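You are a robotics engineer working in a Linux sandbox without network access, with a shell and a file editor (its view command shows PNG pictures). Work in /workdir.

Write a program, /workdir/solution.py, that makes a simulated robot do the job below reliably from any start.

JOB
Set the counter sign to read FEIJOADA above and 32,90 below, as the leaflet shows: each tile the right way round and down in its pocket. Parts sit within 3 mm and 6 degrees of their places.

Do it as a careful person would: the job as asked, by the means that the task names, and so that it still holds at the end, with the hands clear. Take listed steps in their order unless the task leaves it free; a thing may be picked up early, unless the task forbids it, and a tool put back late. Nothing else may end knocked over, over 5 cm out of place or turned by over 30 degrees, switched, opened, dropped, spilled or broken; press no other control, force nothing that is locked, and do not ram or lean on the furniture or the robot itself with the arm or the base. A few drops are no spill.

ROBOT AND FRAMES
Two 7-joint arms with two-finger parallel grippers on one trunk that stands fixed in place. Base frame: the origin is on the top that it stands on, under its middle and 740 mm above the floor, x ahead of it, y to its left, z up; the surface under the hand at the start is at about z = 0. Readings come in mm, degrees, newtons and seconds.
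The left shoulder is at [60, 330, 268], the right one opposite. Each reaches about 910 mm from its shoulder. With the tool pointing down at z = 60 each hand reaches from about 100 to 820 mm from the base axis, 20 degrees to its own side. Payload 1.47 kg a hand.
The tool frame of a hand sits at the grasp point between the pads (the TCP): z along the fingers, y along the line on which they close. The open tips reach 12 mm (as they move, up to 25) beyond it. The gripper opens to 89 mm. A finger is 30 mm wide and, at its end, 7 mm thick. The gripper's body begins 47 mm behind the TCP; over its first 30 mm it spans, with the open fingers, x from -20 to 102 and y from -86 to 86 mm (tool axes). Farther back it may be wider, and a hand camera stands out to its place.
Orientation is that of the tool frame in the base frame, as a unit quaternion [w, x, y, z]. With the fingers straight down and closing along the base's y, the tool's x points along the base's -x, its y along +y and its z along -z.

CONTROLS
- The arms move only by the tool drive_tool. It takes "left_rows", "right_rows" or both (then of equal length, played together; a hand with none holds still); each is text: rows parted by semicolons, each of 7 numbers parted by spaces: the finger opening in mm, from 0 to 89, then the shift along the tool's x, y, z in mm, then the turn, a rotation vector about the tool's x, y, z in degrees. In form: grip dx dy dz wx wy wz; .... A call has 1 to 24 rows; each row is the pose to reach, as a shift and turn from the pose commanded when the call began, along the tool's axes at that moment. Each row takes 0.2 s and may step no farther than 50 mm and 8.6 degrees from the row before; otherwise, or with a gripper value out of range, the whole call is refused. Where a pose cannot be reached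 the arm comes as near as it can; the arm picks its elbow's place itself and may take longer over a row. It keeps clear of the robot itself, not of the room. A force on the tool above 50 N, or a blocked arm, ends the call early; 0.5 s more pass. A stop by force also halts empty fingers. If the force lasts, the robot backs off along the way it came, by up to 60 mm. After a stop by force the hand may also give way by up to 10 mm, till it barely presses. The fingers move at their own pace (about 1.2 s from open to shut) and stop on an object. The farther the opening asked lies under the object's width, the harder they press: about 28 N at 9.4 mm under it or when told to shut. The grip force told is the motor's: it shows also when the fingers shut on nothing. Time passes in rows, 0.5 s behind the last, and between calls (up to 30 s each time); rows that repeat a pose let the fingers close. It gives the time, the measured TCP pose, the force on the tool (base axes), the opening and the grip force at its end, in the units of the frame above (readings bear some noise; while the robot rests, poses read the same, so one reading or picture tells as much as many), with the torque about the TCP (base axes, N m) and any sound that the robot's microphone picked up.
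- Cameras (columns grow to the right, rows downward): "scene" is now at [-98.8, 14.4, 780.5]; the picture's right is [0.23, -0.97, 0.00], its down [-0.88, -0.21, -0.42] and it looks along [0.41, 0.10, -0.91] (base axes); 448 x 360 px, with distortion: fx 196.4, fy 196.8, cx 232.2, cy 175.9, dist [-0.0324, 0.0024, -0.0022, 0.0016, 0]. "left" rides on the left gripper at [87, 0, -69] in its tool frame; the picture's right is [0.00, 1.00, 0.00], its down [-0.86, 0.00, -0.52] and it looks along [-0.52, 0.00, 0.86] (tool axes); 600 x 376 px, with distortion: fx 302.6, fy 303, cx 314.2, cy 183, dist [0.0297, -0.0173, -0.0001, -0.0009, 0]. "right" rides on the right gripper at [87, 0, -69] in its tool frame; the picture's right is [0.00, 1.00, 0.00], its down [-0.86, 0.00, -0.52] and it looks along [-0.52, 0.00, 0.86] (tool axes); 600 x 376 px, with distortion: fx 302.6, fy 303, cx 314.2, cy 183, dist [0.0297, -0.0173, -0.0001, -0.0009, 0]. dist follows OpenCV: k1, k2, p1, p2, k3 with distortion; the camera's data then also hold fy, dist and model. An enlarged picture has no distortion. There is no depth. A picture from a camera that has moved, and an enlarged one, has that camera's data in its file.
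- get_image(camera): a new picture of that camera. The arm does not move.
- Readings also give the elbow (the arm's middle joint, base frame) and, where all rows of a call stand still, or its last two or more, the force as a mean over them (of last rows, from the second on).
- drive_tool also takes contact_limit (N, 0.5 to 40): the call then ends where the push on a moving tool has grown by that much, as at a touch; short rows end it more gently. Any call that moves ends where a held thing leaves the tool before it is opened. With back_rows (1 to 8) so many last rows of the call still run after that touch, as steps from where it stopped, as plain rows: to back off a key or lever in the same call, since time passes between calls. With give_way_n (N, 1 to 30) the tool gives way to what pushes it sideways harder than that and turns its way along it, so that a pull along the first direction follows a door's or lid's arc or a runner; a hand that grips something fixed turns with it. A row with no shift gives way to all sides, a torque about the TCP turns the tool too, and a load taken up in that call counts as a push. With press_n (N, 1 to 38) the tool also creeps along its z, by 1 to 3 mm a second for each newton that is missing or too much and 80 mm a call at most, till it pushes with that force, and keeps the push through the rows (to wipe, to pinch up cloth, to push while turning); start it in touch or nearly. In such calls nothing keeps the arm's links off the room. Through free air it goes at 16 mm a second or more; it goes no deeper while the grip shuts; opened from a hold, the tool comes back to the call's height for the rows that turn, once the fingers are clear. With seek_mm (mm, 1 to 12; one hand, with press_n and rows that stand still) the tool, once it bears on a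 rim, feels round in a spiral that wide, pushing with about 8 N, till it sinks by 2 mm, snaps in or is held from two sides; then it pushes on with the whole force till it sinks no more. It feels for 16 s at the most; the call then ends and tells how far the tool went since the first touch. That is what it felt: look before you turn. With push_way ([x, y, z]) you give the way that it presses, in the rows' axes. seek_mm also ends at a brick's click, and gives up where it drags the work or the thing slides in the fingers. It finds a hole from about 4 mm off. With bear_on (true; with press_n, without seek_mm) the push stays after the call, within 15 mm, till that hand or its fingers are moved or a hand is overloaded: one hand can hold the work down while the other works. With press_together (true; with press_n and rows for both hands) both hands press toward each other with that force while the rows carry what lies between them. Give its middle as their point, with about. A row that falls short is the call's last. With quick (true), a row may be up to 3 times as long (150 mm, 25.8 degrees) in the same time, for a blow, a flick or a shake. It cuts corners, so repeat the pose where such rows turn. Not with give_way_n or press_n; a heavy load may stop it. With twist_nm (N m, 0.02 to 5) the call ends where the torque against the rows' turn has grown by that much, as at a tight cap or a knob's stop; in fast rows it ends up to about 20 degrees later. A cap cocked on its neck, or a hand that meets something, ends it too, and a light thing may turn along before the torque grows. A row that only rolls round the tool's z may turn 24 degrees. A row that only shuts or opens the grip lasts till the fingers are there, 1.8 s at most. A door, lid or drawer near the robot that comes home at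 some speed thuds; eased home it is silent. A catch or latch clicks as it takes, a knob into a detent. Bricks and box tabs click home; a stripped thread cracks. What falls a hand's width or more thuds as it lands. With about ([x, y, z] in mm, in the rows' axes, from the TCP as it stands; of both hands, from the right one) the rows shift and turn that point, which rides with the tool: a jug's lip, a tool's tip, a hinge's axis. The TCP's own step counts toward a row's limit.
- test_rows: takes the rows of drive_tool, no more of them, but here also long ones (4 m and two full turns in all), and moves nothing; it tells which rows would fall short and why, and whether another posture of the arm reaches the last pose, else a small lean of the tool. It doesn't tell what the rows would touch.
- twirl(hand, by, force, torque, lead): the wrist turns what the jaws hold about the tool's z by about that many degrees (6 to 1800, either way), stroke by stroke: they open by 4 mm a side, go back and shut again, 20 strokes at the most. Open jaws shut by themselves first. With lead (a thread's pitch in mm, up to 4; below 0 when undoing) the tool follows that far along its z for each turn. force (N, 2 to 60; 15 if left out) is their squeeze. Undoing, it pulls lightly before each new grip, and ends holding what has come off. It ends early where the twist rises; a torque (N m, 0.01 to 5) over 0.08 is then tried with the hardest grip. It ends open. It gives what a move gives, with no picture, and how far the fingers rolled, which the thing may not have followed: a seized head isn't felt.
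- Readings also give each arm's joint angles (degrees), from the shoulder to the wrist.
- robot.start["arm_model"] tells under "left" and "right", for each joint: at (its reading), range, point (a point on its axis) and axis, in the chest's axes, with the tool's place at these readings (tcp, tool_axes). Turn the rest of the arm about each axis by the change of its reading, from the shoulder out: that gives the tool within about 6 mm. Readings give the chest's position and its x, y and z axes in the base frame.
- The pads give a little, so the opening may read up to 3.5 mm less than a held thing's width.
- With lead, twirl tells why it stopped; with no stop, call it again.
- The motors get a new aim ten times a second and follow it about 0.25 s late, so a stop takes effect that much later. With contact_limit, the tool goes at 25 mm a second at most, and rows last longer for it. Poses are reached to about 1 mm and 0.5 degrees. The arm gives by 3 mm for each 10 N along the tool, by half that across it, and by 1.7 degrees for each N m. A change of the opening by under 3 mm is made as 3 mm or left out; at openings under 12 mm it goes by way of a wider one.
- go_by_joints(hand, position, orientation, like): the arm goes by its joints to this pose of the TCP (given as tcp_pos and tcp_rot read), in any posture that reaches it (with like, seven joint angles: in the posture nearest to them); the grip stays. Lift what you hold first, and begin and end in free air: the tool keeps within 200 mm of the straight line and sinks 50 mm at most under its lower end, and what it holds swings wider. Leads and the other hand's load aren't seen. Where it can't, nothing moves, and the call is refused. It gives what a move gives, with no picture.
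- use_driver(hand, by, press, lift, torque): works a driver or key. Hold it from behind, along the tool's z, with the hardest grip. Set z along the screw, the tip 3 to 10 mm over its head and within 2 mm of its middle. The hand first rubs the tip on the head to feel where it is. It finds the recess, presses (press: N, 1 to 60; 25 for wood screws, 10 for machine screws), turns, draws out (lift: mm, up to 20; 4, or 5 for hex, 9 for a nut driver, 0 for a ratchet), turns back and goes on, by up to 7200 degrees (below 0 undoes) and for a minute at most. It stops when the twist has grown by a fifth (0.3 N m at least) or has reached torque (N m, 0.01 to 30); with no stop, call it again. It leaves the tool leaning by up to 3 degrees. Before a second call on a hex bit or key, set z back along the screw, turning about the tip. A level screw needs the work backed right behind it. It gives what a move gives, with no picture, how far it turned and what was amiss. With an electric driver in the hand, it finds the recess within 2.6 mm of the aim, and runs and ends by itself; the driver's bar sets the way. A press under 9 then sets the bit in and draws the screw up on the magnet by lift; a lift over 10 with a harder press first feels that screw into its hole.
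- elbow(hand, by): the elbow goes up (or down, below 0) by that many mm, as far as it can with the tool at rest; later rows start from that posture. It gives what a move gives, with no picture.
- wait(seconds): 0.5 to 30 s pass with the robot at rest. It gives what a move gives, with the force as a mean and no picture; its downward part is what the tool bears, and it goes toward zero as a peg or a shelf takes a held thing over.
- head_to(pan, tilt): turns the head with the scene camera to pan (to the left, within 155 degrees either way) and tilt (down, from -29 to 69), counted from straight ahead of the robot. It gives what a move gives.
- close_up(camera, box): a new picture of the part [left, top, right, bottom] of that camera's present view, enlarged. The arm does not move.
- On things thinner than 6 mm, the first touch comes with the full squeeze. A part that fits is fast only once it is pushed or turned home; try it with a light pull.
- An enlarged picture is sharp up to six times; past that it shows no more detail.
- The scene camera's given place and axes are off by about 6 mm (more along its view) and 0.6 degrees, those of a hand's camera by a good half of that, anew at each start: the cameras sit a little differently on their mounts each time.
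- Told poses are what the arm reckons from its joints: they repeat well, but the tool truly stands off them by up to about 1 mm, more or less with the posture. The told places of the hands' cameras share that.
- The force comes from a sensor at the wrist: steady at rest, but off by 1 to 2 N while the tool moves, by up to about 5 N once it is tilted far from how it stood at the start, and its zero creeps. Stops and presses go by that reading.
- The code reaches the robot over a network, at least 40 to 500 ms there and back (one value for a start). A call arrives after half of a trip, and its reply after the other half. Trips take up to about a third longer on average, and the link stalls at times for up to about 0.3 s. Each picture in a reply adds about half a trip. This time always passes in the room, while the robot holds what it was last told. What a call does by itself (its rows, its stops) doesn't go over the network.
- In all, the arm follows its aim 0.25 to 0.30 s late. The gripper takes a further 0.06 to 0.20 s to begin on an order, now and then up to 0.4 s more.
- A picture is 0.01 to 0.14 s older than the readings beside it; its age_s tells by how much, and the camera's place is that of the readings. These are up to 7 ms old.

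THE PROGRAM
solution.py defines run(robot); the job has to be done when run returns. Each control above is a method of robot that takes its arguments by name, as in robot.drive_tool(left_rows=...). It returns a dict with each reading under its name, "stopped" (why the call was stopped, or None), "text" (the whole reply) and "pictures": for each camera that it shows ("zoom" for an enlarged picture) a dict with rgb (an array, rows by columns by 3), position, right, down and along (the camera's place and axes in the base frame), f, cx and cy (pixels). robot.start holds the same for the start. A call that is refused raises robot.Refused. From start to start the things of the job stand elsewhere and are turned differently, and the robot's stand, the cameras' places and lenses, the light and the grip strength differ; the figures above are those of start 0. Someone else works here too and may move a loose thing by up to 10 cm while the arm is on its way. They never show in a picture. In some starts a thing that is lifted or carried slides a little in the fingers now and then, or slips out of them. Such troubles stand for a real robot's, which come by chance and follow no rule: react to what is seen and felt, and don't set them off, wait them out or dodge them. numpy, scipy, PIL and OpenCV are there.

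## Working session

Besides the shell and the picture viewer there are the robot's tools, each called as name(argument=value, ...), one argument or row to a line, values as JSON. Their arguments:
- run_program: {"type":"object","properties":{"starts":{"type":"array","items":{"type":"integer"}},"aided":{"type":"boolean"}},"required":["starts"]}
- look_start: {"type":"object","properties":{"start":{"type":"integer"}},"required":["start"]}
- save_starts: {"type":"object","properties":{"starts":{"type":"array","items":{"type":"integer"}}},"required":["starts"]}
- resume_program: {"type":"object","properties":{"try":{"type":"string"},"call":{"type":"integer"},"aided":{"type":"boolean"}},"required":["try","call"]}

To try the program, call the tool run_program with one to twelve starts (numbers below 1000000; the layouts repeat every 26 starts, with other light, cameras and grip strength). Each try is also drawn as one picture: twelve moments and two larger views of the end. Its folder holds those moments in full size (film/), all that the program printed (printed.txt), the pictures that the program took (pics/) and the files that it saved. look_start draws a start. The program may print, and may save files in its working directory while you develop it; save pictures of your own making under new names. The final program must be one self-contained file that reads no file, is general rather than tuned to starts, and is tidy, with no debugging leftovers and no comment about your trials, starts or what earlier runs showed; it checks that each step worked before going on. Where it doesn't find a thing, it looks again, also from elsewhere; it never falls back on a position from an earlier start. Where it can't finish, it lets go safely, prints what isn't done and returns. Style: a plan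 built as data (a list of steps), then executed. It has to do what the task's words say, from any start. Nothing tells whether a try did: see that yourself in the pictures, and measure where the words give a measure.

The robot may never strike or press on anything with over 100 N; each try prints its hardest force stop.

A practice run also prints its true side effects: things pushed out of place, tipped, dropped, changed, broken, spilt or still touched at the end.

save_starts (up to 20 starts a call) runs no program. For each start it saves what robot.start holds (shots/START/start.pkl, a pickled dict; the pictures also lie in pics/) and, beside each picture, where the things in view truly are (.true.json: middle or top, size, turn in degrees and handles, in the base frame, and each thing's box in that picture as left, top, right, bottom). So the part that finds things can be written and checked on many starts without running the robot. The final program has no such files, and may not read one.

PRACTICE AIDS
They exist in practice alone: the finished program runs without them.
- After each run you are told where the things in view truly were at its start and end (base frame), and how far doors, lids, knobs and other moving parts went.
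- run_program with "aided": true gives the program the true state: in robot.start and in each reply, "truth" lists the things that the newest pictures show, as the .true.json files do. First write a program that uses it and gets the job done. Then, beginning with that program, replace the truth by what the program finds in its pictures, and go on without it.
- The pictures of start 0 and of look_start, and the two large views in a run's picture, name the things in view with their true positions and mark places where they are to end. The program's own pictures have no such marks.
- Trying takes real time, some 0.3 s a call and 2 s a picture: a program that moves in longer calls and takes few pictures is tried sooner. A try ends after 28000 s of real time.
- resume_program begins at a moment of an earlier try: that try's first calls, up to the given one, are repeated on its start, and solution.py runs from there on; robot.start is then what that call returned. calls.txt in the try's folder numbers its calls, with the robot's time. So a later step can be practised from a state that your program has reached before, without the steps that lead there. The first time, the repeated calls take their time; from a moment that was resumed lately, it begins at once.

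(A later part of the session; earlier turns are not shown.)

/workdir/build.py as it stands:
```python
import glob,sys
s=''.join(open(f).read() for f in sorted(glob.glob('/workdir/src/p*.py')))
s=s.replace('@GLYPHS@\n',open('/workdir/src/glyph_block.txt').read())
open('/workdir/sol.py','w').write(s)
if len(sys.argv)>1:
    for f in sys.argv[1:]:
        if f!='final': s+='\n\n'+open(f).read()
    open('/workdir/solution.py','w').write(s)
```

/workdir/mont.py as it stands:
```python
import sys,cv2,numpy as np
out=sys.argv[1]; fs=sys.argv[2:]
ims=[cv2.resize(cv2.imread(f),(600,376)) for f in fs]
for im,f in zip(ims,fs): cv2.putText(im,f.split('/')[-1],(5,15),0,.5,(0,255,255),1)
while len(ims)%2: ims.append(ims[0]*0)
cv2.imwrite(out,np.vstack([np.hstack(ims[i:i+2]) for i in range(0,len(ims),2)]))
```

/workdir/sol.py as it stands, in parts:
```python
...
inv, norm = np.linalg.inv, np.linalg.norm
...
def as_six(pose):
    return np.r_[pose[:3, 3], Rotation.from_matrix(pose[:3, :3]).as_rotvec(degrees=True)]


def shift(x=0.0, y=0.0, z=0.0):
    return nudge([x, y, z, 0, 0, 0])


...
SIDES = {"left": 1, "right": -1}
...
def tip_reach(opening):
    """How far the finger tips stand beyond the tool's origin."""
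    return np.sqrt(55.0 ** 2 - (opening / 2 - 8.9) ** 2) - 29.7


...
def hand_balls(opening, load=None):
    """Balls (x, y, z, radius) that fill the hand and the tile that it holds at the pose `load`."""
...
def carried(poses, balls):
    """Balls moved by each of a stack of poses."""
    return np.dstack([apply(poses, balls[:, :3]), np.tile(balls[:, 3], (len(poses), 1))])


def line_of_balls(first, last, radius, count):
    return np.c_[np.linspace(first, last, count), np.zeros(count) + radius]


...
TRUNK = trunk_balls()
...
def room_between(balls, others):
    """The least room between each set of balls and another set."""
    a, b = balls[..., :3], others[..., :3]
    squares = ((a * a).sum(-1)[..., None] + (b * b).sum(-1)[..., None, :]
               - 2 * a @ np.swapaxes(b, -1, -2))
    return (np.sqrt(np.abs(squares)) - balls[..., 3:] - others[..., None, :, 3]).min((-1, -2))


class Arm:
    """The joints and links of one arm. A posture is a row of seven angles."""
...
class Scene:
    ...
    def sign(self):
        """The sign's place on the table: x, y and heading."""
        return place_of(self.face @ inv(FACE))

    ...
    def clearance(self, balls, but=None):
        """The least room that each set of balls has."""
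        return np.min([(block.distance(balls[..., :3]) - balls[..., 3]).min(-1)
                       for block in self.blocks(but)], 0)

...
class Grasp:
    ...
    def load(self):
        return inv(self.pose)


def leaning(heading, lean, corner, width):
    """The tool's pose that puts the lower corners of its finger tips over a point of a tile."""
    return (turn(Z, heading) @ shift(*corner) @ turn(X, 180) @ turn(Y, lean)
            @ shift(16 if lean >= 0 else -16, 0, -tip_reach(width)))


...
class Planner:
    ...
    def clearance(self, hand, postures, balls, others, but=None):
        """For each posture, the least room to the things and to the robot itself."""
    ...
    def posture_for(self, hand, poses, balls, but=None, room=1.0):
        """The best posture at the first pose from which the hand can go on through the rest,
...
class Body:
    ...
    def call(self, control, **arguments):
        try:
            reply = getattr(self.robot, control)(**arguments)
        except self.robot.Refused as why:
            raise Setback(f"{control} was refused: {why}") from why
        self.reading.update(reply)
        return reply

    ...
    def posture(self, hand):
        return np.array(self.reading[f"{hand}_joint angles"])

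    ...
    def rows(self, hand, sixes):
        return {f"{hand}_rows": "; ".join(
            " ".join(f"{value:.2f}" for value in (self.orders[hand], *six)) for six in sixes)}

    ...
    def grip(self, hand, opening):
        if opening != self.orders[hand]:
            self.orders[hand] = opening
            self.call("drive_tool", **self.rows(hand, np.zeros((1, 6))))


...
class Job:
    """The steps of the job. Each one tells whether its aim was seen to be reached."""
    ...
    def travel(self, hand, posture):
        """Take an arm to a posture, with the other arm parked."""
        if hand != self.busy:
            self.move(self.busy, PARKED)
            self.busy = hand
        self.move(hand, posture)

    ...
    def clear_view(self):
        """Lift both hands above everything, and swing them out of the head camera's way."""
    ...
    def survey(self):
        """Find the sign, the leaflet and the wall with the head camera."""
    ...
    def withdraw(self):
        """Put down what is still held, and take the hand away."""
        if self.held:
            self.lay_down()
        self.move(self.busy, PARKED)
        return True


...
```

```bash
cd /workdir && ls runs/017_start0/pics/*.png | sed 's/.*\///' | sort -n | sed -n '20,32p' | tr '\n' ' '; F=$(ls runs/017_start0/pics/*.png | sort -t/ -k4 -n | sed -n '22,27p'); python3 mont.py view/c1.png $F
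```

```text
129_left.png 144_left.png 155_left.png 165_left.png 168_left.png 179_right.png 184_right.png 193_right.png 196_right.png 199_right.png 202_right.png 206_right.png 210_right.png 
```

View /workdir/view/c1.png

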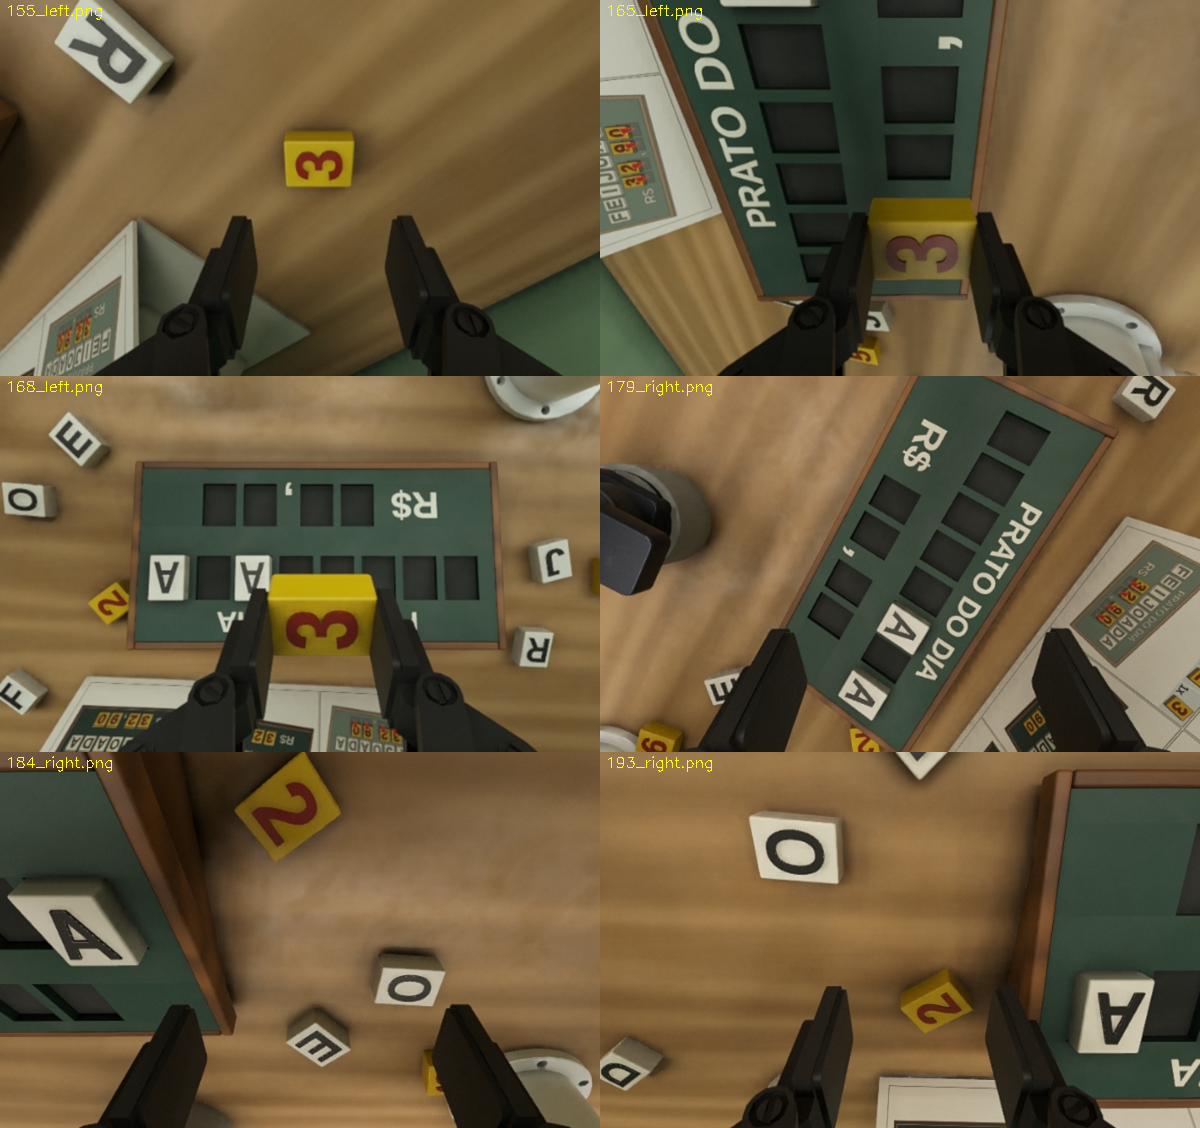

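```bash
cd /workdir && grep -A3 "take 9" runs/015_start0/printed.txt | cut -c1-260 | head -30; cat t_sc3.py | head -50; cat dev2.py | head -40
```

```text
  take 9 left [ 101. -251.   18.] cost 76.75 42.0 [  54.   21.   33.  120.  -25.   29. -159.]
9: the arm can't go in this way: left hand would fall short: row 1, 2, 3, 4, 5 (row 1: the arm would meet the other arm; short by 10.0 mm and 0.0 degrees; no clear posture reaches the last pose from here; it does with the tool turned by [-2.0, 14.0, -4.0] degr
  take 9 left [ 101. -251.   18.] cost 100.75 42.0 [  54.   20.   33.  121.  -24.   29. -159.]
   saw []
   in None [ 0.1  0.4 -0.5 -0.1  0.  -0. ]
  insert [ 57. -48.  19. 178.  10.  30. 152.]
--
  take 9 left [ 290. -180.   18.] cost 0.0 42.0 [ 66.  25.  -0. 105.   0.  50. 111.]
   saw []
   in None [-0.1  0.1  0.1 -0.   0.1  0.3]
  insert [ 72. -26.   3. 160. -19.  43.  -2.]
from t_sc import *
S=[]
for d in D:
    if d['text']=='NOWAY' or d['kind']=='post': continue
    a=arms[d['hand']]; o=arms['left' if d['hand']=='right' else 'right']
    m=re.search(r'row \d+: ([^;)]*)',d['text']); bound=bool(m) and 'meet' in m.group(1)
    if d['q'][3]>180 or (m and not bound): continue
    u,f,h=[x[0] for x in a.balls(d['q'][None],hand_balls(d['gap']))]; ou=o.balls(d['other'][None],hand_balls(89))[0][0]
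    base=TRUNK[(abs(TRUNK[:,1])>200)]
    dist=lambda A,B: norm(A[:,None,:3]-B[:,:3],axis=2)-A[:,3:]-B[:,3]
    S.append((bound,dist(h,base),dist(h,ou),dist(h,u),dist(f[5:],u[:4]).min(),base[:,2],d))
grp=np.array(([0]*19+[1,1,2,2,2])*2+[2,3,3,4,5,5,5])
def room(p,s):
    pad=p[:6][grp][:,None]
    return min((s[1]-pad-p[6]*np.clip((200-s[5])/150,0,1)).min(),(s[2]-pad-p[7]).min(),(s[3]-pad-p[8]).min(),s[4]-p[9])
def res(p): 
    r=np.array([room(p,s) if s[0] else min(room(p,s),0) for s in S]); return np.r_[r,0.05*(p-p0)]
p0=np.array([20,18,20,8,15,15,10,0,0,15.])
p=least_squares(res,p0,loss='soft_l1',f_scale=3).x; print('tips links body cam back wrist | cone other own fore',p)
for P in (p,np.array([15,15,15,5,15,15,15,0,0,15.]),np.array([16,16,16,6,16,16,14,0,0,16.])):
  r=np.array([room(P,s) for s in S if s[0]]); print(np.sort(r))
  print(np.sort([room(P,s) for s in S if not s[0]])[:8])
def run(robot):
    import pickle
    job=Job(robot); job.clear_view(); job.survey()
    body,P=job.body,job.planner
    rng=np.random.default_rng(int(robot.start["left_tcp_pos"][0]*10)); data=[]
    globals()['SELF_ROOM']=30
    P.scene.tiles=[]
    for hand in SIDES:
        arm=job.arms[hand]; side=SIDES[hand]; n=0
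        while n<75:
            kind=['own','own','own','other','other','post'][n%6]
            c={'own':(60,330*side),'other':(60,-330*side),'post':(0,0)}[kind]
            b=np.radians(rng.uniform(-150,150) if kind=='own' else side*rng.uniform(0,130) if kind=='other' else rng.uniform(-100,100))
            out=np.array([np.cos(b),np.sin(b),0]); lean=rng.choice([0,0,15,-15,30,-28,45,60])
            R=turn(Z,rng.uniform(0,360))@turn(X,180)@turn(Y,lean); z=rng.uniform(62,110)
            gap=rng.choice([46.,56.]); balls=hand_balls(gap)
            pose=lambda r: shift(c[0]+r*out[0],c[1]+r*out[1],z)@R
            found=None
            for r in range(90,300,10):
                found=P.posture_for(hand,[pose(r)],balls,room=12)
                if found: break
            if not found or r==290: continue
            if job.scene.clearance(carried(np.array([pose(r-25),pose(r-50)]),balls)).min()<12: continue
            found2=P.posture_for(hand,[pose(r+25),pose(r)],balls,room=12)
            if not found2: continue
            n+=1
            try:
                job.travel(hand,found2[0]); body.grip(hand,gap)
            except Setback as why:
                data.append(dict(hand=hand,kind=kind,q=found2[0],gap=gap,text='NOWAY',other=PARKED)); continue
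            other=body.posture('left' if hand=='right' else 'right')
            data.append(dict(hand=hand,kind=kind,q=body.posture(hand),gap=gap,text='OK',other=other))
            body.drive(hand,[pose(r-45)],stride=10,contact_limit=6)
            data.append(dict(hand=hand,kind=kind,q=body.posture(hand),gap=gap,text=body.reading['text'],other=other,miss=apart(pose(r-45),body.pose(hand)),tcp=body.pose(hand)))
            body.drive(hand,[pose(r+25)],stride=20)
    job.withdraw()
    pickle.dump(data,open('data.pkl','wb'))
    print(len(data)); print(data[1]['text'])
```

```bash
cd /workdir && cat > dev4.py <<'E'
def run(robot):
    import pickle,re
    job=Job(robot); job.clear_view(); job.survey()
    body,P=job.body,job.planner
    rng=np.random.default_rng(int(robot.start["left_tcp_pos"][0]*10)); data=[]
    P.scene.tiles=[]
    for hand in SIDES:
        arm=job.arms[hand]; side=SIDES[hand]
        for gap in (0.,40.,56.):
          n=0
          while n<45:
            kind=['own','other','other'][n%3]
            c=np.array({'own':(60,330*side,0),'other':(60,-330*side,0)}[kind])
            b=np.radians(rng.uniform(-140,140) if kind=='own' else side*rng.uniform(-30,140))
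            out=np.array([np.cos(b),np.sin(b),0]); lean=rng.choice([0,15,-15,30,-28,45,60] if gap else [0,20,40,58])
            hd=np.degrees(b)+rng.uniform(-100,100)+(0 if lean<0 else 180)*rng.choice([0,1])
            R=leaning(hd,lean,(0,0,8 if gap else 18),gap); balls=hand_balls(gap)
            pose=lambda r: shift(*(c+r*out))@R
            rs=np.arange(60,220,2.); rooms=room_between(carried(np.array([pose(r) for r in rs]),balls),TRUNK)
            r0=rs[np.argmax(rooms>36)]
            if rooms.max()<36 or r0>175: continue
            found=P.posture_for(hand,[shift(z=70)@pose(r0+15),pose(r0)],balls,room=1)
            if not found or found[1]>150 or job.scene.clearance(carried(pose(r0)[None]+0,balls))[0]<1: continue
            if job.scene.clearance(carried((shift(z=70)@pose(r0+15))[None],balls))[0]<40: continue
            n+=1
            try:
                job.travel(hand,found[0]); body.grip(hand,gap)
            except Setback as why:
                continue
            R_=r0-2.*np.arange(22)
            poses=[pose(r0+15)]+[pose(r) for r in R_]
            t=body.call("test_rows",**body.rows(hand,[as_six(inv(body.aims[hand])@p) for p in poses]))["text"]
            other=body.posture('left' if hand=='right' else 'right')
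            data.append(dict(hand=hand,kind=kind,q=body.posture(hand),gap=gap,text=t,other=other,poses=poses,lean=lean,b=np.degrees(b),hd=hd))
    job.withdraw()
    pickle.dump(data,open('data.pkl','wb'))
    print(len(data)); print(data[1]['text'])
E
python3 build.py dev4.py
```

```text
(no output)
```

run_program(
  starts=[16],
)

```text
start 16: the program ran to its end; ended at 1478 s after 747 calls; force stops 0; side effects: none; picture: runs/018_start16/film.png
truly, at the start (base frame, mm): letter f tile middle [408.0, -266.0, 9.0], turned -8.0 degrees; letter e tile middle [295.0, -188.0, 9.0], turned 58.0 degrees; letter i tile middle [418.0, 368.0, 9.0], turned 106.0 degrees; letter j tile middle [321.0, 309.0, 9.0], turned 97.0 degrees; letter o tile middle [441.0, -99.0, 9.0], turned -34.0 degrees; letter a tile middle [261.0, 352.0, 9.0], turned -180.0 degrees; letter d tile middle [458.0, -333.0, 9.0], turned -115.0 degrees; letter a tile middle [279.0, -425.0, 9.0], turned 137.0 degrees; figure three tile middle [157.0, 223.0, 9.0], turned 118.0 degrees; figure two tile middle [257.0, -314.0, 9.0], turned 79.0 degrees; figure nine tile middle [163.0, -224.0, 9.0], turned -106.0 degrees; figure zero tile middle [391.0, 500.0, 9.0], turned -92.0 degrees; sign leaflet middle [597.0, 38.0, 133.0], turned -95.0 degrees; counter sign middle [306.0, 50.0, 36.0], turned -90.0 degrees; letter r tile middle [420.0, 300.0, 9.0], turned -93.0 degrees
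truly, at the end (base frame, mm): letter f tile middle [408.0, -266.0, 9.0], turned -8.0 degrees; letter e tile middle [295.0, -188.0, 9.0], turned 58.0 degrees; letter i tile middle [418.0, 368.0, 9.0], turned 106.0 degrees; letter j tile middle [321.0, 309.0, 9.0], turned 97.0 degrees; letter o tile middle [441.0, -99.0, 9.0], turned -34.0 degrees; letter a tile middle [261.0, 352.0, 9.0], turned -180.0 degrees; letter d tile middle [458.0, -333.0, 9.0], turned -115.0 degrees; letter a tile middle [279.0, -425.0, 9.0], turned 137.0 degrees; figure three tile middle [157.0, 223.0, 9.0], turned 118.0 degrees; figure two tile middle [257.0, -314.0, 9.0], turned 79.0 degrees; figure nine tile middle [163.0, -224.0, 9.0], turned -106.0 degrees; figure zero tile middle [391.0, 500.0, 9.0], turned -92.0 degrees
252
left hand would fall short: row 19, 20, 21, 22, 23 (row 19: the arm would meet the robot's body; short by 4.0 mm and 0.0 degrees; no clear posture reaches the last pose from here; it does with the tool turned by [-11.0, 1.0, 10.0] degrees about the base axes)
```

```bash
cd /workdir && cat > t_sc4.py <<'E'
from sol import *
import pickle,re
np.set_printoptions(precision=1,suppress=True,linewidth=200)
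D=pickle.load(open('runs/018_start16/data.pkl','rb')); st=pickle.load(open('shots/0/start.pkl','rb')); arms={h:Arm(st,h) for h in SIDES}
S=[]; import collections; C=collections.Counter()
for d in D:
    m=re.search(r'\(row (\d+): ([^;)]*)(?:; short by ([\d.]+))?',d['text'])
    C[(d['kind'],m and m.group(2), m and int(m.group(1))<=2)]+=1
    if m and 'meet' in m.group(2) and int(m.group(1))>2:
        k=int(m.group(1))-1; d['why']=m.group(2); d['short']=float(m.group(3)); out=(d['poses'][1]-d['poses'][2])[:3,3]/2
        d['edge']=shift(*(out*d['short']))@d['poses'][k]; S.append(d)
if __name__=='__main__':
  print(C)
  for kind in ('other','own'):
    for d in sorted([d for d in S if d['kind']==kind and 'body' in d['why']],key=lambda d:d['b']*(SIDES[d['hand']]*(1 if kind=='other' else -1)))[::2]:
        balls=hand_balls(d['gap']); h=carried(d['edge'][None],balls)[0]; R=norm(h[:,None,:3]-TRUNK[:,:3],axis=2)-h[:,3:]-TRUNK[:,3]; i,j=np.unravel_index(R.argmin(),R.shape)
        print(kind,int(d['gap']),d['lean'],'b',round(d['b']*(SIDES[d['hand']]*(1 if kind=='other' else -1))),'hd',round((d['hd']-d['b']+180)%360-180),'room',R.min().round(),balls[i].round(),'z',h[i,2].round(),d['short'])
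E
python3 t_sc4.py
```

```text
Counter({('other', "the arm would meet the robot's body", False): 143, ('own', "the arm would meet the robot's body", False): 79, ('other', 'the arm would meet the other arm', False): 18, ('other', None, None): 6, ('own', None, None): 5, ('own', 'joint 4, 7 at its end (1 is at the shoulder', False): 1})
other 40 60 b -30 hd -102 room 20.0 [ 9. 27.  5.  7.] z 39.0 3.0
other 0 58 b -26 hd 87 room 29.0 [  0. -34. -68.  24.] z 81.0 4.0
other 0 58 b -17 hd 110 room 23.0 [ 9. -7.  6.  7.] z 49.0 5.0
other 56 30 b -16 hd 95 room 23.0 [  0. -63. -58.  16.] z 85.0 5.0
other 56 30 b -15 hd -93 room 23.0 [  0.  63. -58.  16.] z 85.0 4.0
other 56 45 b -11 hd 108 room 23.0 [  9. -35.   3.   7.] z 39.0 5.0
other 40 60 b -8 hd 134 room 23.0 [ 13. -24.  21.   4.] z 35.0 4.0
other 0 40 b -4 hd 64 room 18.0 [  0. -34. -68.  24.] z 99.0 4.0
other 56 -15 b -1 hd 62 room 21.0 [  0. -63. -58.  16.] z 89.0 4.0
other 0 20 b 1 hd 93 room 23.0 [  0. -34. -68.  24.] z 110.0 4.0
other 56 15 b 2 hd 116 room 20.0 [  0. -63. -58.  16.] z 89.0 4.0
other 40 -15 b 6 hd -71 room 24.0 [  0.  55. -56.  16.] z 89.0 5.0
other 40 -15 b 8 hd -73 room 24.0 [  0.  55. -56.  16.] z 89.0 3.0
other 0 40 b 9 hd -168 room 15.0 [ 93.   0. -86.  30.] z 173.0 4.0
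other 56 45 b 12 hd 159 room 16.0 [ 13. -32.  19.   4.] z 31.0 4.0
other 56 -15 b 14 hd 86 room 21.0 [  0. -63. -58.  16.] z 89.0 3.0
other 56 45 b 15 hd 130 room 20.0 [ 13. -32.  19.   4.] z 31.0 4.0
other 40 30 b 16 hd -133 room 12.0 [ 93.   0. -86.  30.] z 158.0 3.0
other 56 -15 b 17 hd -53 room 19.0 [  0.  63. -58.  16.] z 89.0 4.0
other 0 0 b 18 hd 92 room 19.0 [  0. -34. -68.  24.] z 111.0 4.0
other 0 20 b 23 hd -85 room 19.0 [  0.  34. -68.  24.] z 110.0 5.0
other 0 40 b 26 hd -180 room 12.0 [ 93.   0. -86.  30.] z 173.0 4.0
other 56 30 b 28 hd -146 room 7.0 [ 93.   0. -86.  30.] z 156.0 5.0
other 0 0 b 31 hd 68 room 19.0 [  0. -34. -68.  24.] z 111.0 3.0
other 40 -15 b 35 hd -71 room 24.0 [  0.  55. -56.  16.] z 89.0 3.0
other 40 -15 b 36 hd -16 room 12.0 [ -44.    0. -105.   24.] z 148.0 3.0
other 0 40 b 38 hd 68 room 12.0 [  0. -34. -68.  24.] z 99.0 4.0
other 56 -28 b 40 hd -5 room 10.0 [-13.  32.  19.   4.] z 24.0 5.0
other 0 0 b 41 hd 60 room 9.0 [   0.  -18. -100.   40.] z 143.0 5.0
other 0 40 b 43 hd 138 room 7.0 [ 93.   0. -86.  30.] z 173.0 5.0
other 40 0 b 44 hd -11 room -1.0 [ -44.    0. -105.   24.] z 137.0 4.0
other 40 15 b 46 hd 133 room 7.0 [ 93.   0. -86.  30.] z 143.0 3.0
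other 40 30 b 48 hd 94 room 14.0 [  0. -55. -56.  16.] z 85.0 4.0
other 56 -28 b 49 hd 58 room 12.0 [ -9. -35.   3.   7.] z 37.0 4.0
other 56 -15 b 51 hd -84 room 17.0 [  0.  63. -58.  16.] z 89.0 4.0
other 56 -28 b 53 hd -11 room 12.0 [-13.  32.  19.   4.] z 24.0 3.0
other 56 -28 b 54 hd 48 room 10.0 [-13. -32.  19.   4.] z 24.0 5.0
other 40 -28 b 55 hd 85 room 12.0 [  0. -55. -56.  16.] z 86.0 4.0
other 40 -28 b 55 hd -33 room 10.0 [-13.  24.  21.   4.] z 24.0 3.0
other 40 45 b 58 hd 87 room 21.0 [  0. -55. -56.  16.] z 76.0 5.0
other 40 30 b 59 hd -84 room 12.0 [  0.  55. -56.  16.] z 85.0 5.0
other 40 -15 b 60 hd 96 room 14.0 [  0. -55. -56.  16.] z 89.0 3.0
other 0 0 b 61 hd 6 room -2.0 [ -44.    0. -105.   24.] z 148.0 3.0
other 40 0 b 63 hd 84 room 18.0 [  0. -55. -56.  16.] z 88.0 4.0
other 40 15 b 65 hd 93 room 14.0 [  0. -55. -56.  16.] z 89.0 4.0
other 56 60 b 66 hd 92 room 20.0 [  0. -63. -58.  16.] z 62.0 4.0
other 56 -15 b 67 hd 48 room 14.0 [ -9. -35.   3.   7.] z 33.0 4.0
other 0 0 b 70 hd 81 room 3.0 [  0. -34. -68.  24.] z 111.0 3.0
other 56 15 b 70 hd -67 room 3.0 [  0.  63. -58.  16.] z 89.0 4.0
other 56 15 b 75 hd -95 room 11.0 [  0.  63. -58.  16.] z 89.0 4.0
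other 0 58 b 75 hd -70 room 13.0 [  0.  34. -68.  24.] z 81.0 5.0
other 56 15 b 77 hd 59 room 6.0 [  0. -63. -58.  16.] z 89.0 4.0
other 0 20 b 78 hd 99 room 7.0 [  0. -34. -68.  24.] z 110.0 5.0
other 56 60 b 80 hd -149 room 11.0 [13. 32. 19.  4.] z 35.0 3.0
other 40 -15 b 80 hd 22 room 7.0 [ -44.    0. -105.   24.] z 148.0 5.0
other 56 60 b 82 hd 96 room 18.0 [  0. -63. -58.  16.] z 62.0 3.0
other 40 15 b 84 hd 89 room 8.0 [  0. -55. -56.  16.] z 89.0 5.0
other 56 -15 b 86 hd 14 room 7.0 [ -44.    0. -105.   24.] z 146.0 3.0
other 56 -15 b 87 hd -47 room 9.0 [-9. 35.  3.  7.] z 33.0 3.0
other 40 60 b 87 hd -116 room 7.0 [13. 24. 21.  4.] z 35.0 4.0
other 56 60 b 91 hd -129 room 6.0 [13. 32. 19.  4.] z 35.0 4.0
other 56 -28 b 92 hd 6 room 3.0 [-13. -32.  19.   4.] z 24.0 4.0
other 40 -15 b 93 hd 55 room 12.0 [  0. -55. -56.  16.] z 89.0 4.0
other 0 20 b 97 hd 94 room 5.0 [  0. -34. -68.  24.] z 110.0 5.0
other 0 58 b 100 hd 81 room 14.0 [  0. -34. -68.  24.] z 81.0 4.0
other 40 0 b 107 hd -33 room 7.0 [ -44.    0. -105.   24.] z 137.0 4.0
other 0 0 b 112 hd -92 room 17.0 [  0.  34. -68.  24.] z 111.0 4.0
other 40 0 b 118 hd 85 room 24.0 [  0. -55. -56.  16.] z 88.0 5.0
other 40 60 b 121 hd -85 room 8.0 [  0.  55. -56.  16.] z 62.0 3.0
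other 40 0 b 124 hd -81 room 27.0 [  0.  55. -56.  16.] z 88.0 4.0
other 0 0 b 130 hd 51 room 12.0 [   0.  -18. -100.   40.] z 143.0 4.0
other 0 20 b 139 hd 78 room 22.0 [  0. -34. -68.  24.] z 110.0 4.0
own 56 -28 b -139 hd -91 room 17.0 [  0.  63. -58.  16.] z 86.0 4.0
own 0 40 b -128 hd -109 room 19.0 [  0.  34. -68.  24.] z 99.0 4.0
own 0 20 b -120 hd -147 room 3.0 [ 93.   0. -86.  30.] z 159.0 3.0
own 0 40 b -119 hd -137 room 2.0 [ 93.   0. -86.  30.] z 173.0 4.0
own 0 40 b -112 hd 149 room 4.0 [ 93.   0. -86.  30.] z 173.0 4.0
own 40 30 b -108 hd -79 room 14.0 [  0.  55. -56.  16.] z 85.0 4.0
own 56 -28 b -91 hd -81 room 10.0 [  0.  63. -58.  16.] z 86.0 4.0
own 40 45 b -81 hd -77 room 7.0 [  0.  55. -56.  16.] z 76.0 4.0
own 40 -28 b -66 hd 82 room 18.0 [  0. -55. -56.  16.] z 86.0 4.0
own 40 45 b -65 hd 96 room 7.0 [  0. -55. -56.  16.] z 76.0 3.0
own 0 20 b -62 hd -150 room 7.0 [ 93.   0. -86.  30.] z 159.0 4.0
own 0 40 b -59 hd 96 room 25.0 [  0. -34. -68.  24.] z 99.0 4.0
own 56 -28 b -54 hd 21 room 12.0 [-13. -32.  19.   4.] z 24.0 5.0
own 0 40 b -52 hd 104 room 15.0 [  0. -34. -68.  24.] z 99.0 4.0
own 56 -28 b -50 hd -72 room 6.0 [  0.  63. -58.  16.] z 86.0 5.0
own 40 45 b -43 hd 96 room 10.0 [  0. -55. -56.  16.] z 76.0 3.0
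own 0 40 b -34 hd 132 room 13.0 [ 93.   0. -86.  30.] z 173.0 4.0
own 40 -28 b -31 hd 23 room 14.0 [-13. -24.  21.   4.] z 24.0 3.0
own 0 40 b -29 hd -136 room 13.0 [ 93.   0. -86.  30.] z 173.0 3.0
own 40 30 b -27 hd -123 room 19.0 [ 9. 27.  5.  7.] z 37.0 4.0
own 56 30 b -20 hd 135 room 15.0 [ 93.   0. -86.  30.] z 156.0 5.0
own 56 -28 b -12 hd 82 room 23.0 [  0. -63. -58.  16.] z 86.0 4.0
own 0 40 b -8 hd 109 room 26.0 [ 93.   0. -86.  30.] z 173.0 3.0
own 0 40 b -4 hd 145 room 15.0 [ 93.   0. -86.  30.] z 173.0 4.0
own 56 -28 b 1 hd 23 room 15.0 [-13. -32.  19.   4.] z 24.0 3.0
own 40 -28 b 4 hd -79 room 26.0 [  0.  55. -56.  16.] z 86.0 3.0
own 56 60 b 5 hd -127 room 23.0 [13. 32. 19.  4.] z 35.0 5.0
own 56 60 b 15 hd -142 room 22.0 [13. 32. 19.  4.] z 35.0 4.0
own 0 40 b 18 hd 129 room 10.0 [ 93.   0. -86.  30.] z 173.0 3.0
own 40 -28 b 24 hd -24 room 12.0 [-13.  24.  21.   4.] z 24.0 3.0
own 56 -28 b 31 hd 40 room 17.0 [-13. -32.  19.   4.] z 24.0 5.0
own 56 30 b 35 hd 168 room 0.0 [ 93.   0. -86.  30.] z 156.0 3.0
own 40 30 b 45 hd -128 room 11.0 [ 93.   0. -86.  30.] z 158.0 5.0
own 40 60 b 56 hd 153 room 16.0 [ 13. -24.  21.   4.] z 35.0 4.0
own 0 40 b 58 hd 107 room 28.0 [  0. -34. -68.  24.] z 99.0 4.0
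own 56 -28 b 73 hd -20 room 8.0 [-13.  32.  19.   4.] z 24.0 4.0
own 56 -28 b 77 hd -78 room 9.0 [  0.  63. -58.  16.] z 86.0 4.0
own 56 -28 b 110 hd 67 room 8.0 [  0. -63. -58.  16.] z 86.0 4.0
own 40 -28 b 120 hd 79 room 7.0 [  0. -55. -56.  16.] z 86.0 3.0
own 40 30 b 127 hd -95 room 15.0 [  0.  55. -56.  16.] z 85.0 4.0
```

```bash
cd /workdir && cat > t_sc5.py <<'E'
from t_sc4 import *
B=[d for d in S if 'body' in d['why']]
def hb(opening,p):
    tip, pad = tip_reach(opening), opening / 2
    f = [(x, pad + 3.5, tip - back, 3.5) for x in (-13, -6, 0, 6, 13) for back in (3, 10)]
    f += [(x, pad + 7, tip - back, 7+p[0]) for x in (-9, 0, 9) for back in (19, 30, 41)]
    f += [(0, pad + 20, tip - 58, 14+p[1]), (0, pad + 35+p[7], tip - 80, 16+p[2]), (0, 34, -68, 24+p[3]), (0, 18, -100, 40+p[4]), (0, 18, -135, 40+p[4])]
    return np.vstack([f, np.array(f) * [1, -1, 1, 1],[(0, 0, -68, 24), (93, p[8], -86, 30+p[5]),(93, -p[8], -86, 30+p[5]), (62, 0, -108, 20), (-44, 0, -105, 24+p[6]), (0, 0, -175, 42), (0, 0, -215, 42), (0, 0, -255, 44)]])
def col(d,q):
    y=330*np.sign(d['edge'][1,3]); s=np.sign(y); z=np.linspace(10,270,27)
    return np.vstack([np.c_[0*z+60+q[0],0*z+y+s*q[1],z,np.interp(z,(30,90,150,200),q[2:6])],[(q[6],y+s*q[9],q[7],q[8]),(q[6],y-s*q[9],q[7],q[8])]])
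def rooms(v): return np.array([room_between(carried(d['edge'][None],hb(d['gap'],v[:9])),col(d,v[9:]))[0] for d in B])
v0=np.array([0]*9+[0,0,63,59,54,49,-10,45,35,0.1]); M=14
r=rooms(v0)-M; print(r.mean(),r.std())
w=np.array([.3]*9+[.1]*10)
v=least_squares(lambda v:np.r_[rooms(v)-M,w*(v-v0)],v0+.1,loss='soft_l1',f_scale=2,max_nfev=25).x
print(v[:9],v[9:]); r=rooms(v)-M; print(r.mean(),r.std(),np.percentile(r,[0,5,25,50,75,95,100]))
for d,e in zip(B,r):
    if abs(e)>6:
        balls=hb(d['gap'],v); h=carried(d['edge'][None],balls)[0]; T=col(d,v[9:]); R=norm(h[:,None,:3]-T[:,:3],axis=2)-h[:,3:]-T[:,3]; i,j=np.unravel_index(R.argmin(),R.shape)
        print(d['kind'],d['hand'],int(d['gap']),d['lean'],'b',round(d['b']),'hd',round((d['hd']-d['b']+180)%360-180),e.round(),balls[i].round(),'z',h[i,2].round())
E
python3 t_sc5.py
```

```text
0.15379848396784915 6.873394969589078
[ -0.   -1.3 -10.3 -11.5  -6.6 -11.3 -13.6   0.6  -9. ] [14.8  0.4 52.  64.  32.9 45.  29.7 79.6 64.6 -0.2]
-0.01661806907510455 2.638780073641845 [-8.8 -4.4 -1.5  0.   1.3  4.3 10. ]
own left 0 40 b -2 hd 92 6.0 [  0. -34. -68.  13.] z 99.0
own left 0 40 b 119 hd -137 -9.0 [  0.  20. -33.  13.] z 73.0
other left 40 -15 b 80 hd 22 6.0 [-13. -24.  21.   4.] z 18.0
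own left 40 30 b -91 hd -150 10.0 [ 93.   9. -86.  19.] z 158.0
other left 56 -15 b 86 hd 14 8.0 [ -9. -35. -19.   7.] z 54.0
other right 0 58 b 26 hd 87 9.0 [  0. -34. -68.  13.] z 81.0
own right 0 40 b 58 hd 107 7.0 [  0. -20. -33.  13.] z 73.0
other right 0 0 b -82 hd -26 9.0 [ -44.    0. -105.   10.] z 148.0
own right 56 -28 b -50 hd -72 -6.0 [  0.  48. -36.  13.] z 67.0
```

```bash
cd /workdir && cat > t_sc6.py <<'E'
from t_sc4 import *
B=[d for d in S if 'body' in d['why']]
H=[carried(d['edge'][None],hand_balls(d['gap']))[0] for d in B]; big=hand_balls(40)[:,3]>15
for h,d in zip(H,B): h[:,1]=abs(h[:,1])
H=np.array(H)
def rooms(v):
    h=H.copy(); h[:,big,3]-=v[0]
    T=np.vstack([line_of_balls((v[1],330,10),(v[1],330,270),np.interp(np.linspace(10,270,14),(v[7],v[8]),v[2:4]),14),line_of_balls((v[4],330,10),(v[4],330,v[5]),v[6],6)])
    return room_between(h,T)
def rooms2(v):
    h=H.copy(); h[:,big,3]-=v[0]
    b=abs(h[...,:3]-(v[1],330,0))-(v[2],v[3],v[4]); d=norm(np.maximum(b,0),axis=-1)+np.minimum(b.max(-1),0)-v[5]
    d2=norm(h[...,:2]-(60+v[7],330),axis=-1)-v[6]
    return (np.minimum(d,d2)-h[...,3]).min(1)
for f,v0 in ((rooms,[10,72,62,48,30,80,60,80,160]),(rooms2,[10,50,35,10,60,50,48,5])):
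  for M in (10,14):
    v0=np.array(v0,float); v=least_squares(lambda v:np.r_[f(v)-M,.03*(v-v0)],v0,loss='soft_l1',f_scale=2).x; r=f(v)-M
    print(M,v,r.std().round(2),np.percentile(r,[0,5,25,50,75,95,100]))
print('other arm')
for d in S:
    if 'other' in d['why']:
        o=arms['left' if d['hand']=='right' else 'right']; u=o.balls(d['other'][None],hand_balls(89))[0][0]; b=hand_balls(d['gap']); h=carried(d['edge'][None],b)[0]; T=np.vstack([u,TRUNK])
        R=norm(h[:,None,:3]-T[:,:3],axis=2)-h[:,3:]-T[:,3]; i,j=np.unravel_index(R.argmin(),R.shape); print(d['hand'],round(d['b']),d['lean'],R.min().round(),b[i],T[j])
E
python3 t_sc6.py
```

```text
10 [ -2.   75.8  57.2  33.3  34.   83.2  56.8  74.4 155.9] 2.98 [-10.   -4.4  -1.6  -0.    1.8   5.2  11.8]
14 [ -2.   76.1  53.   24.9  37.6  89.6  52.8  78.6 151.5] 2.91 [-8.6 -4.3 -1.6 -0.   1.7  5.4  8.5]
10 [-1.8 52.4 23.  -2.  79.  57.7 45.7  3.4] 2.57 [-8.  -4.4 -1.4  0.   1.5  3.8  8.4]
14 [-1.8 52.5 23.  -2.  79.5 53.6 41.7  3.3] 2.57 [-7.9 -4.4 -1.4  0.   1.5  3.8  8.5]
other arm
left 83 0 5.0 [  0. -34. -68.  24.] [  60.  -330.   104.5   57.9]
left 74 0 11.0 [  0.  34. -68.  24.] [  60.  -330.   104.5   57.9]
left 100 0 10.0 [   0.   18. -100.   40.] [  60.  -330.   128.2   55.7]
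left 85 0 8.0 [  0. -34. -68.  24.] [  60.  -330.   104.5   57.9]
left 106 0 9.0 [   0.   18. -100.   40.] [  60.  -330.   128.2   55.7]
left 50 20 17.0 [   0.   18. -135.   40.] [  60.  -330.   151.8   53.5]
right -122 20 18.0 [   0.   18. -135.   40.] [ 60.  330.  151.8  53.5]
right -87 0 6.0 [  0. -34. -68.  24.] [ 60.  330.  104.5  57.9]
right -26 20 9.0 [   0.    0. -215.   42.] [116.4 362.7 267.9  54. ]
right -75 0 7.0 [   0.   18. -100.   40.] [ 60.  330.  128.2  55.7]
right -103 0 8.0 [ -44.    0. -105.   24.] [ 60.  330.  128.2  55.7]
right -52 20 19.0 [   0.  -18. -135.   40.] [ 60.  330.  151.8  53.5]
right -115 20 11.0 [   0.   18. -135.   40.] [ 60.  330.  175.5  51.3]
right -106 0 7.0 [   0.  -18. -100.   40.] [ 60.  330.  128.2  55.7]
right -105 20 9.0 [   0.   18. -135.   40.] [ 60.  330.  175.5  51.3]
right -5 15 14.0 [   0.    0. -215.   42.] [117.1 361.5 267.9  54. ]
right -130 15 16.0 [   0.    0. -255.   44.] [ 60. 330. 270.  49.]
right -16 0 0.0 [   0.    0. -255.   44.] [117.1 351.  317.1  54. ]
```

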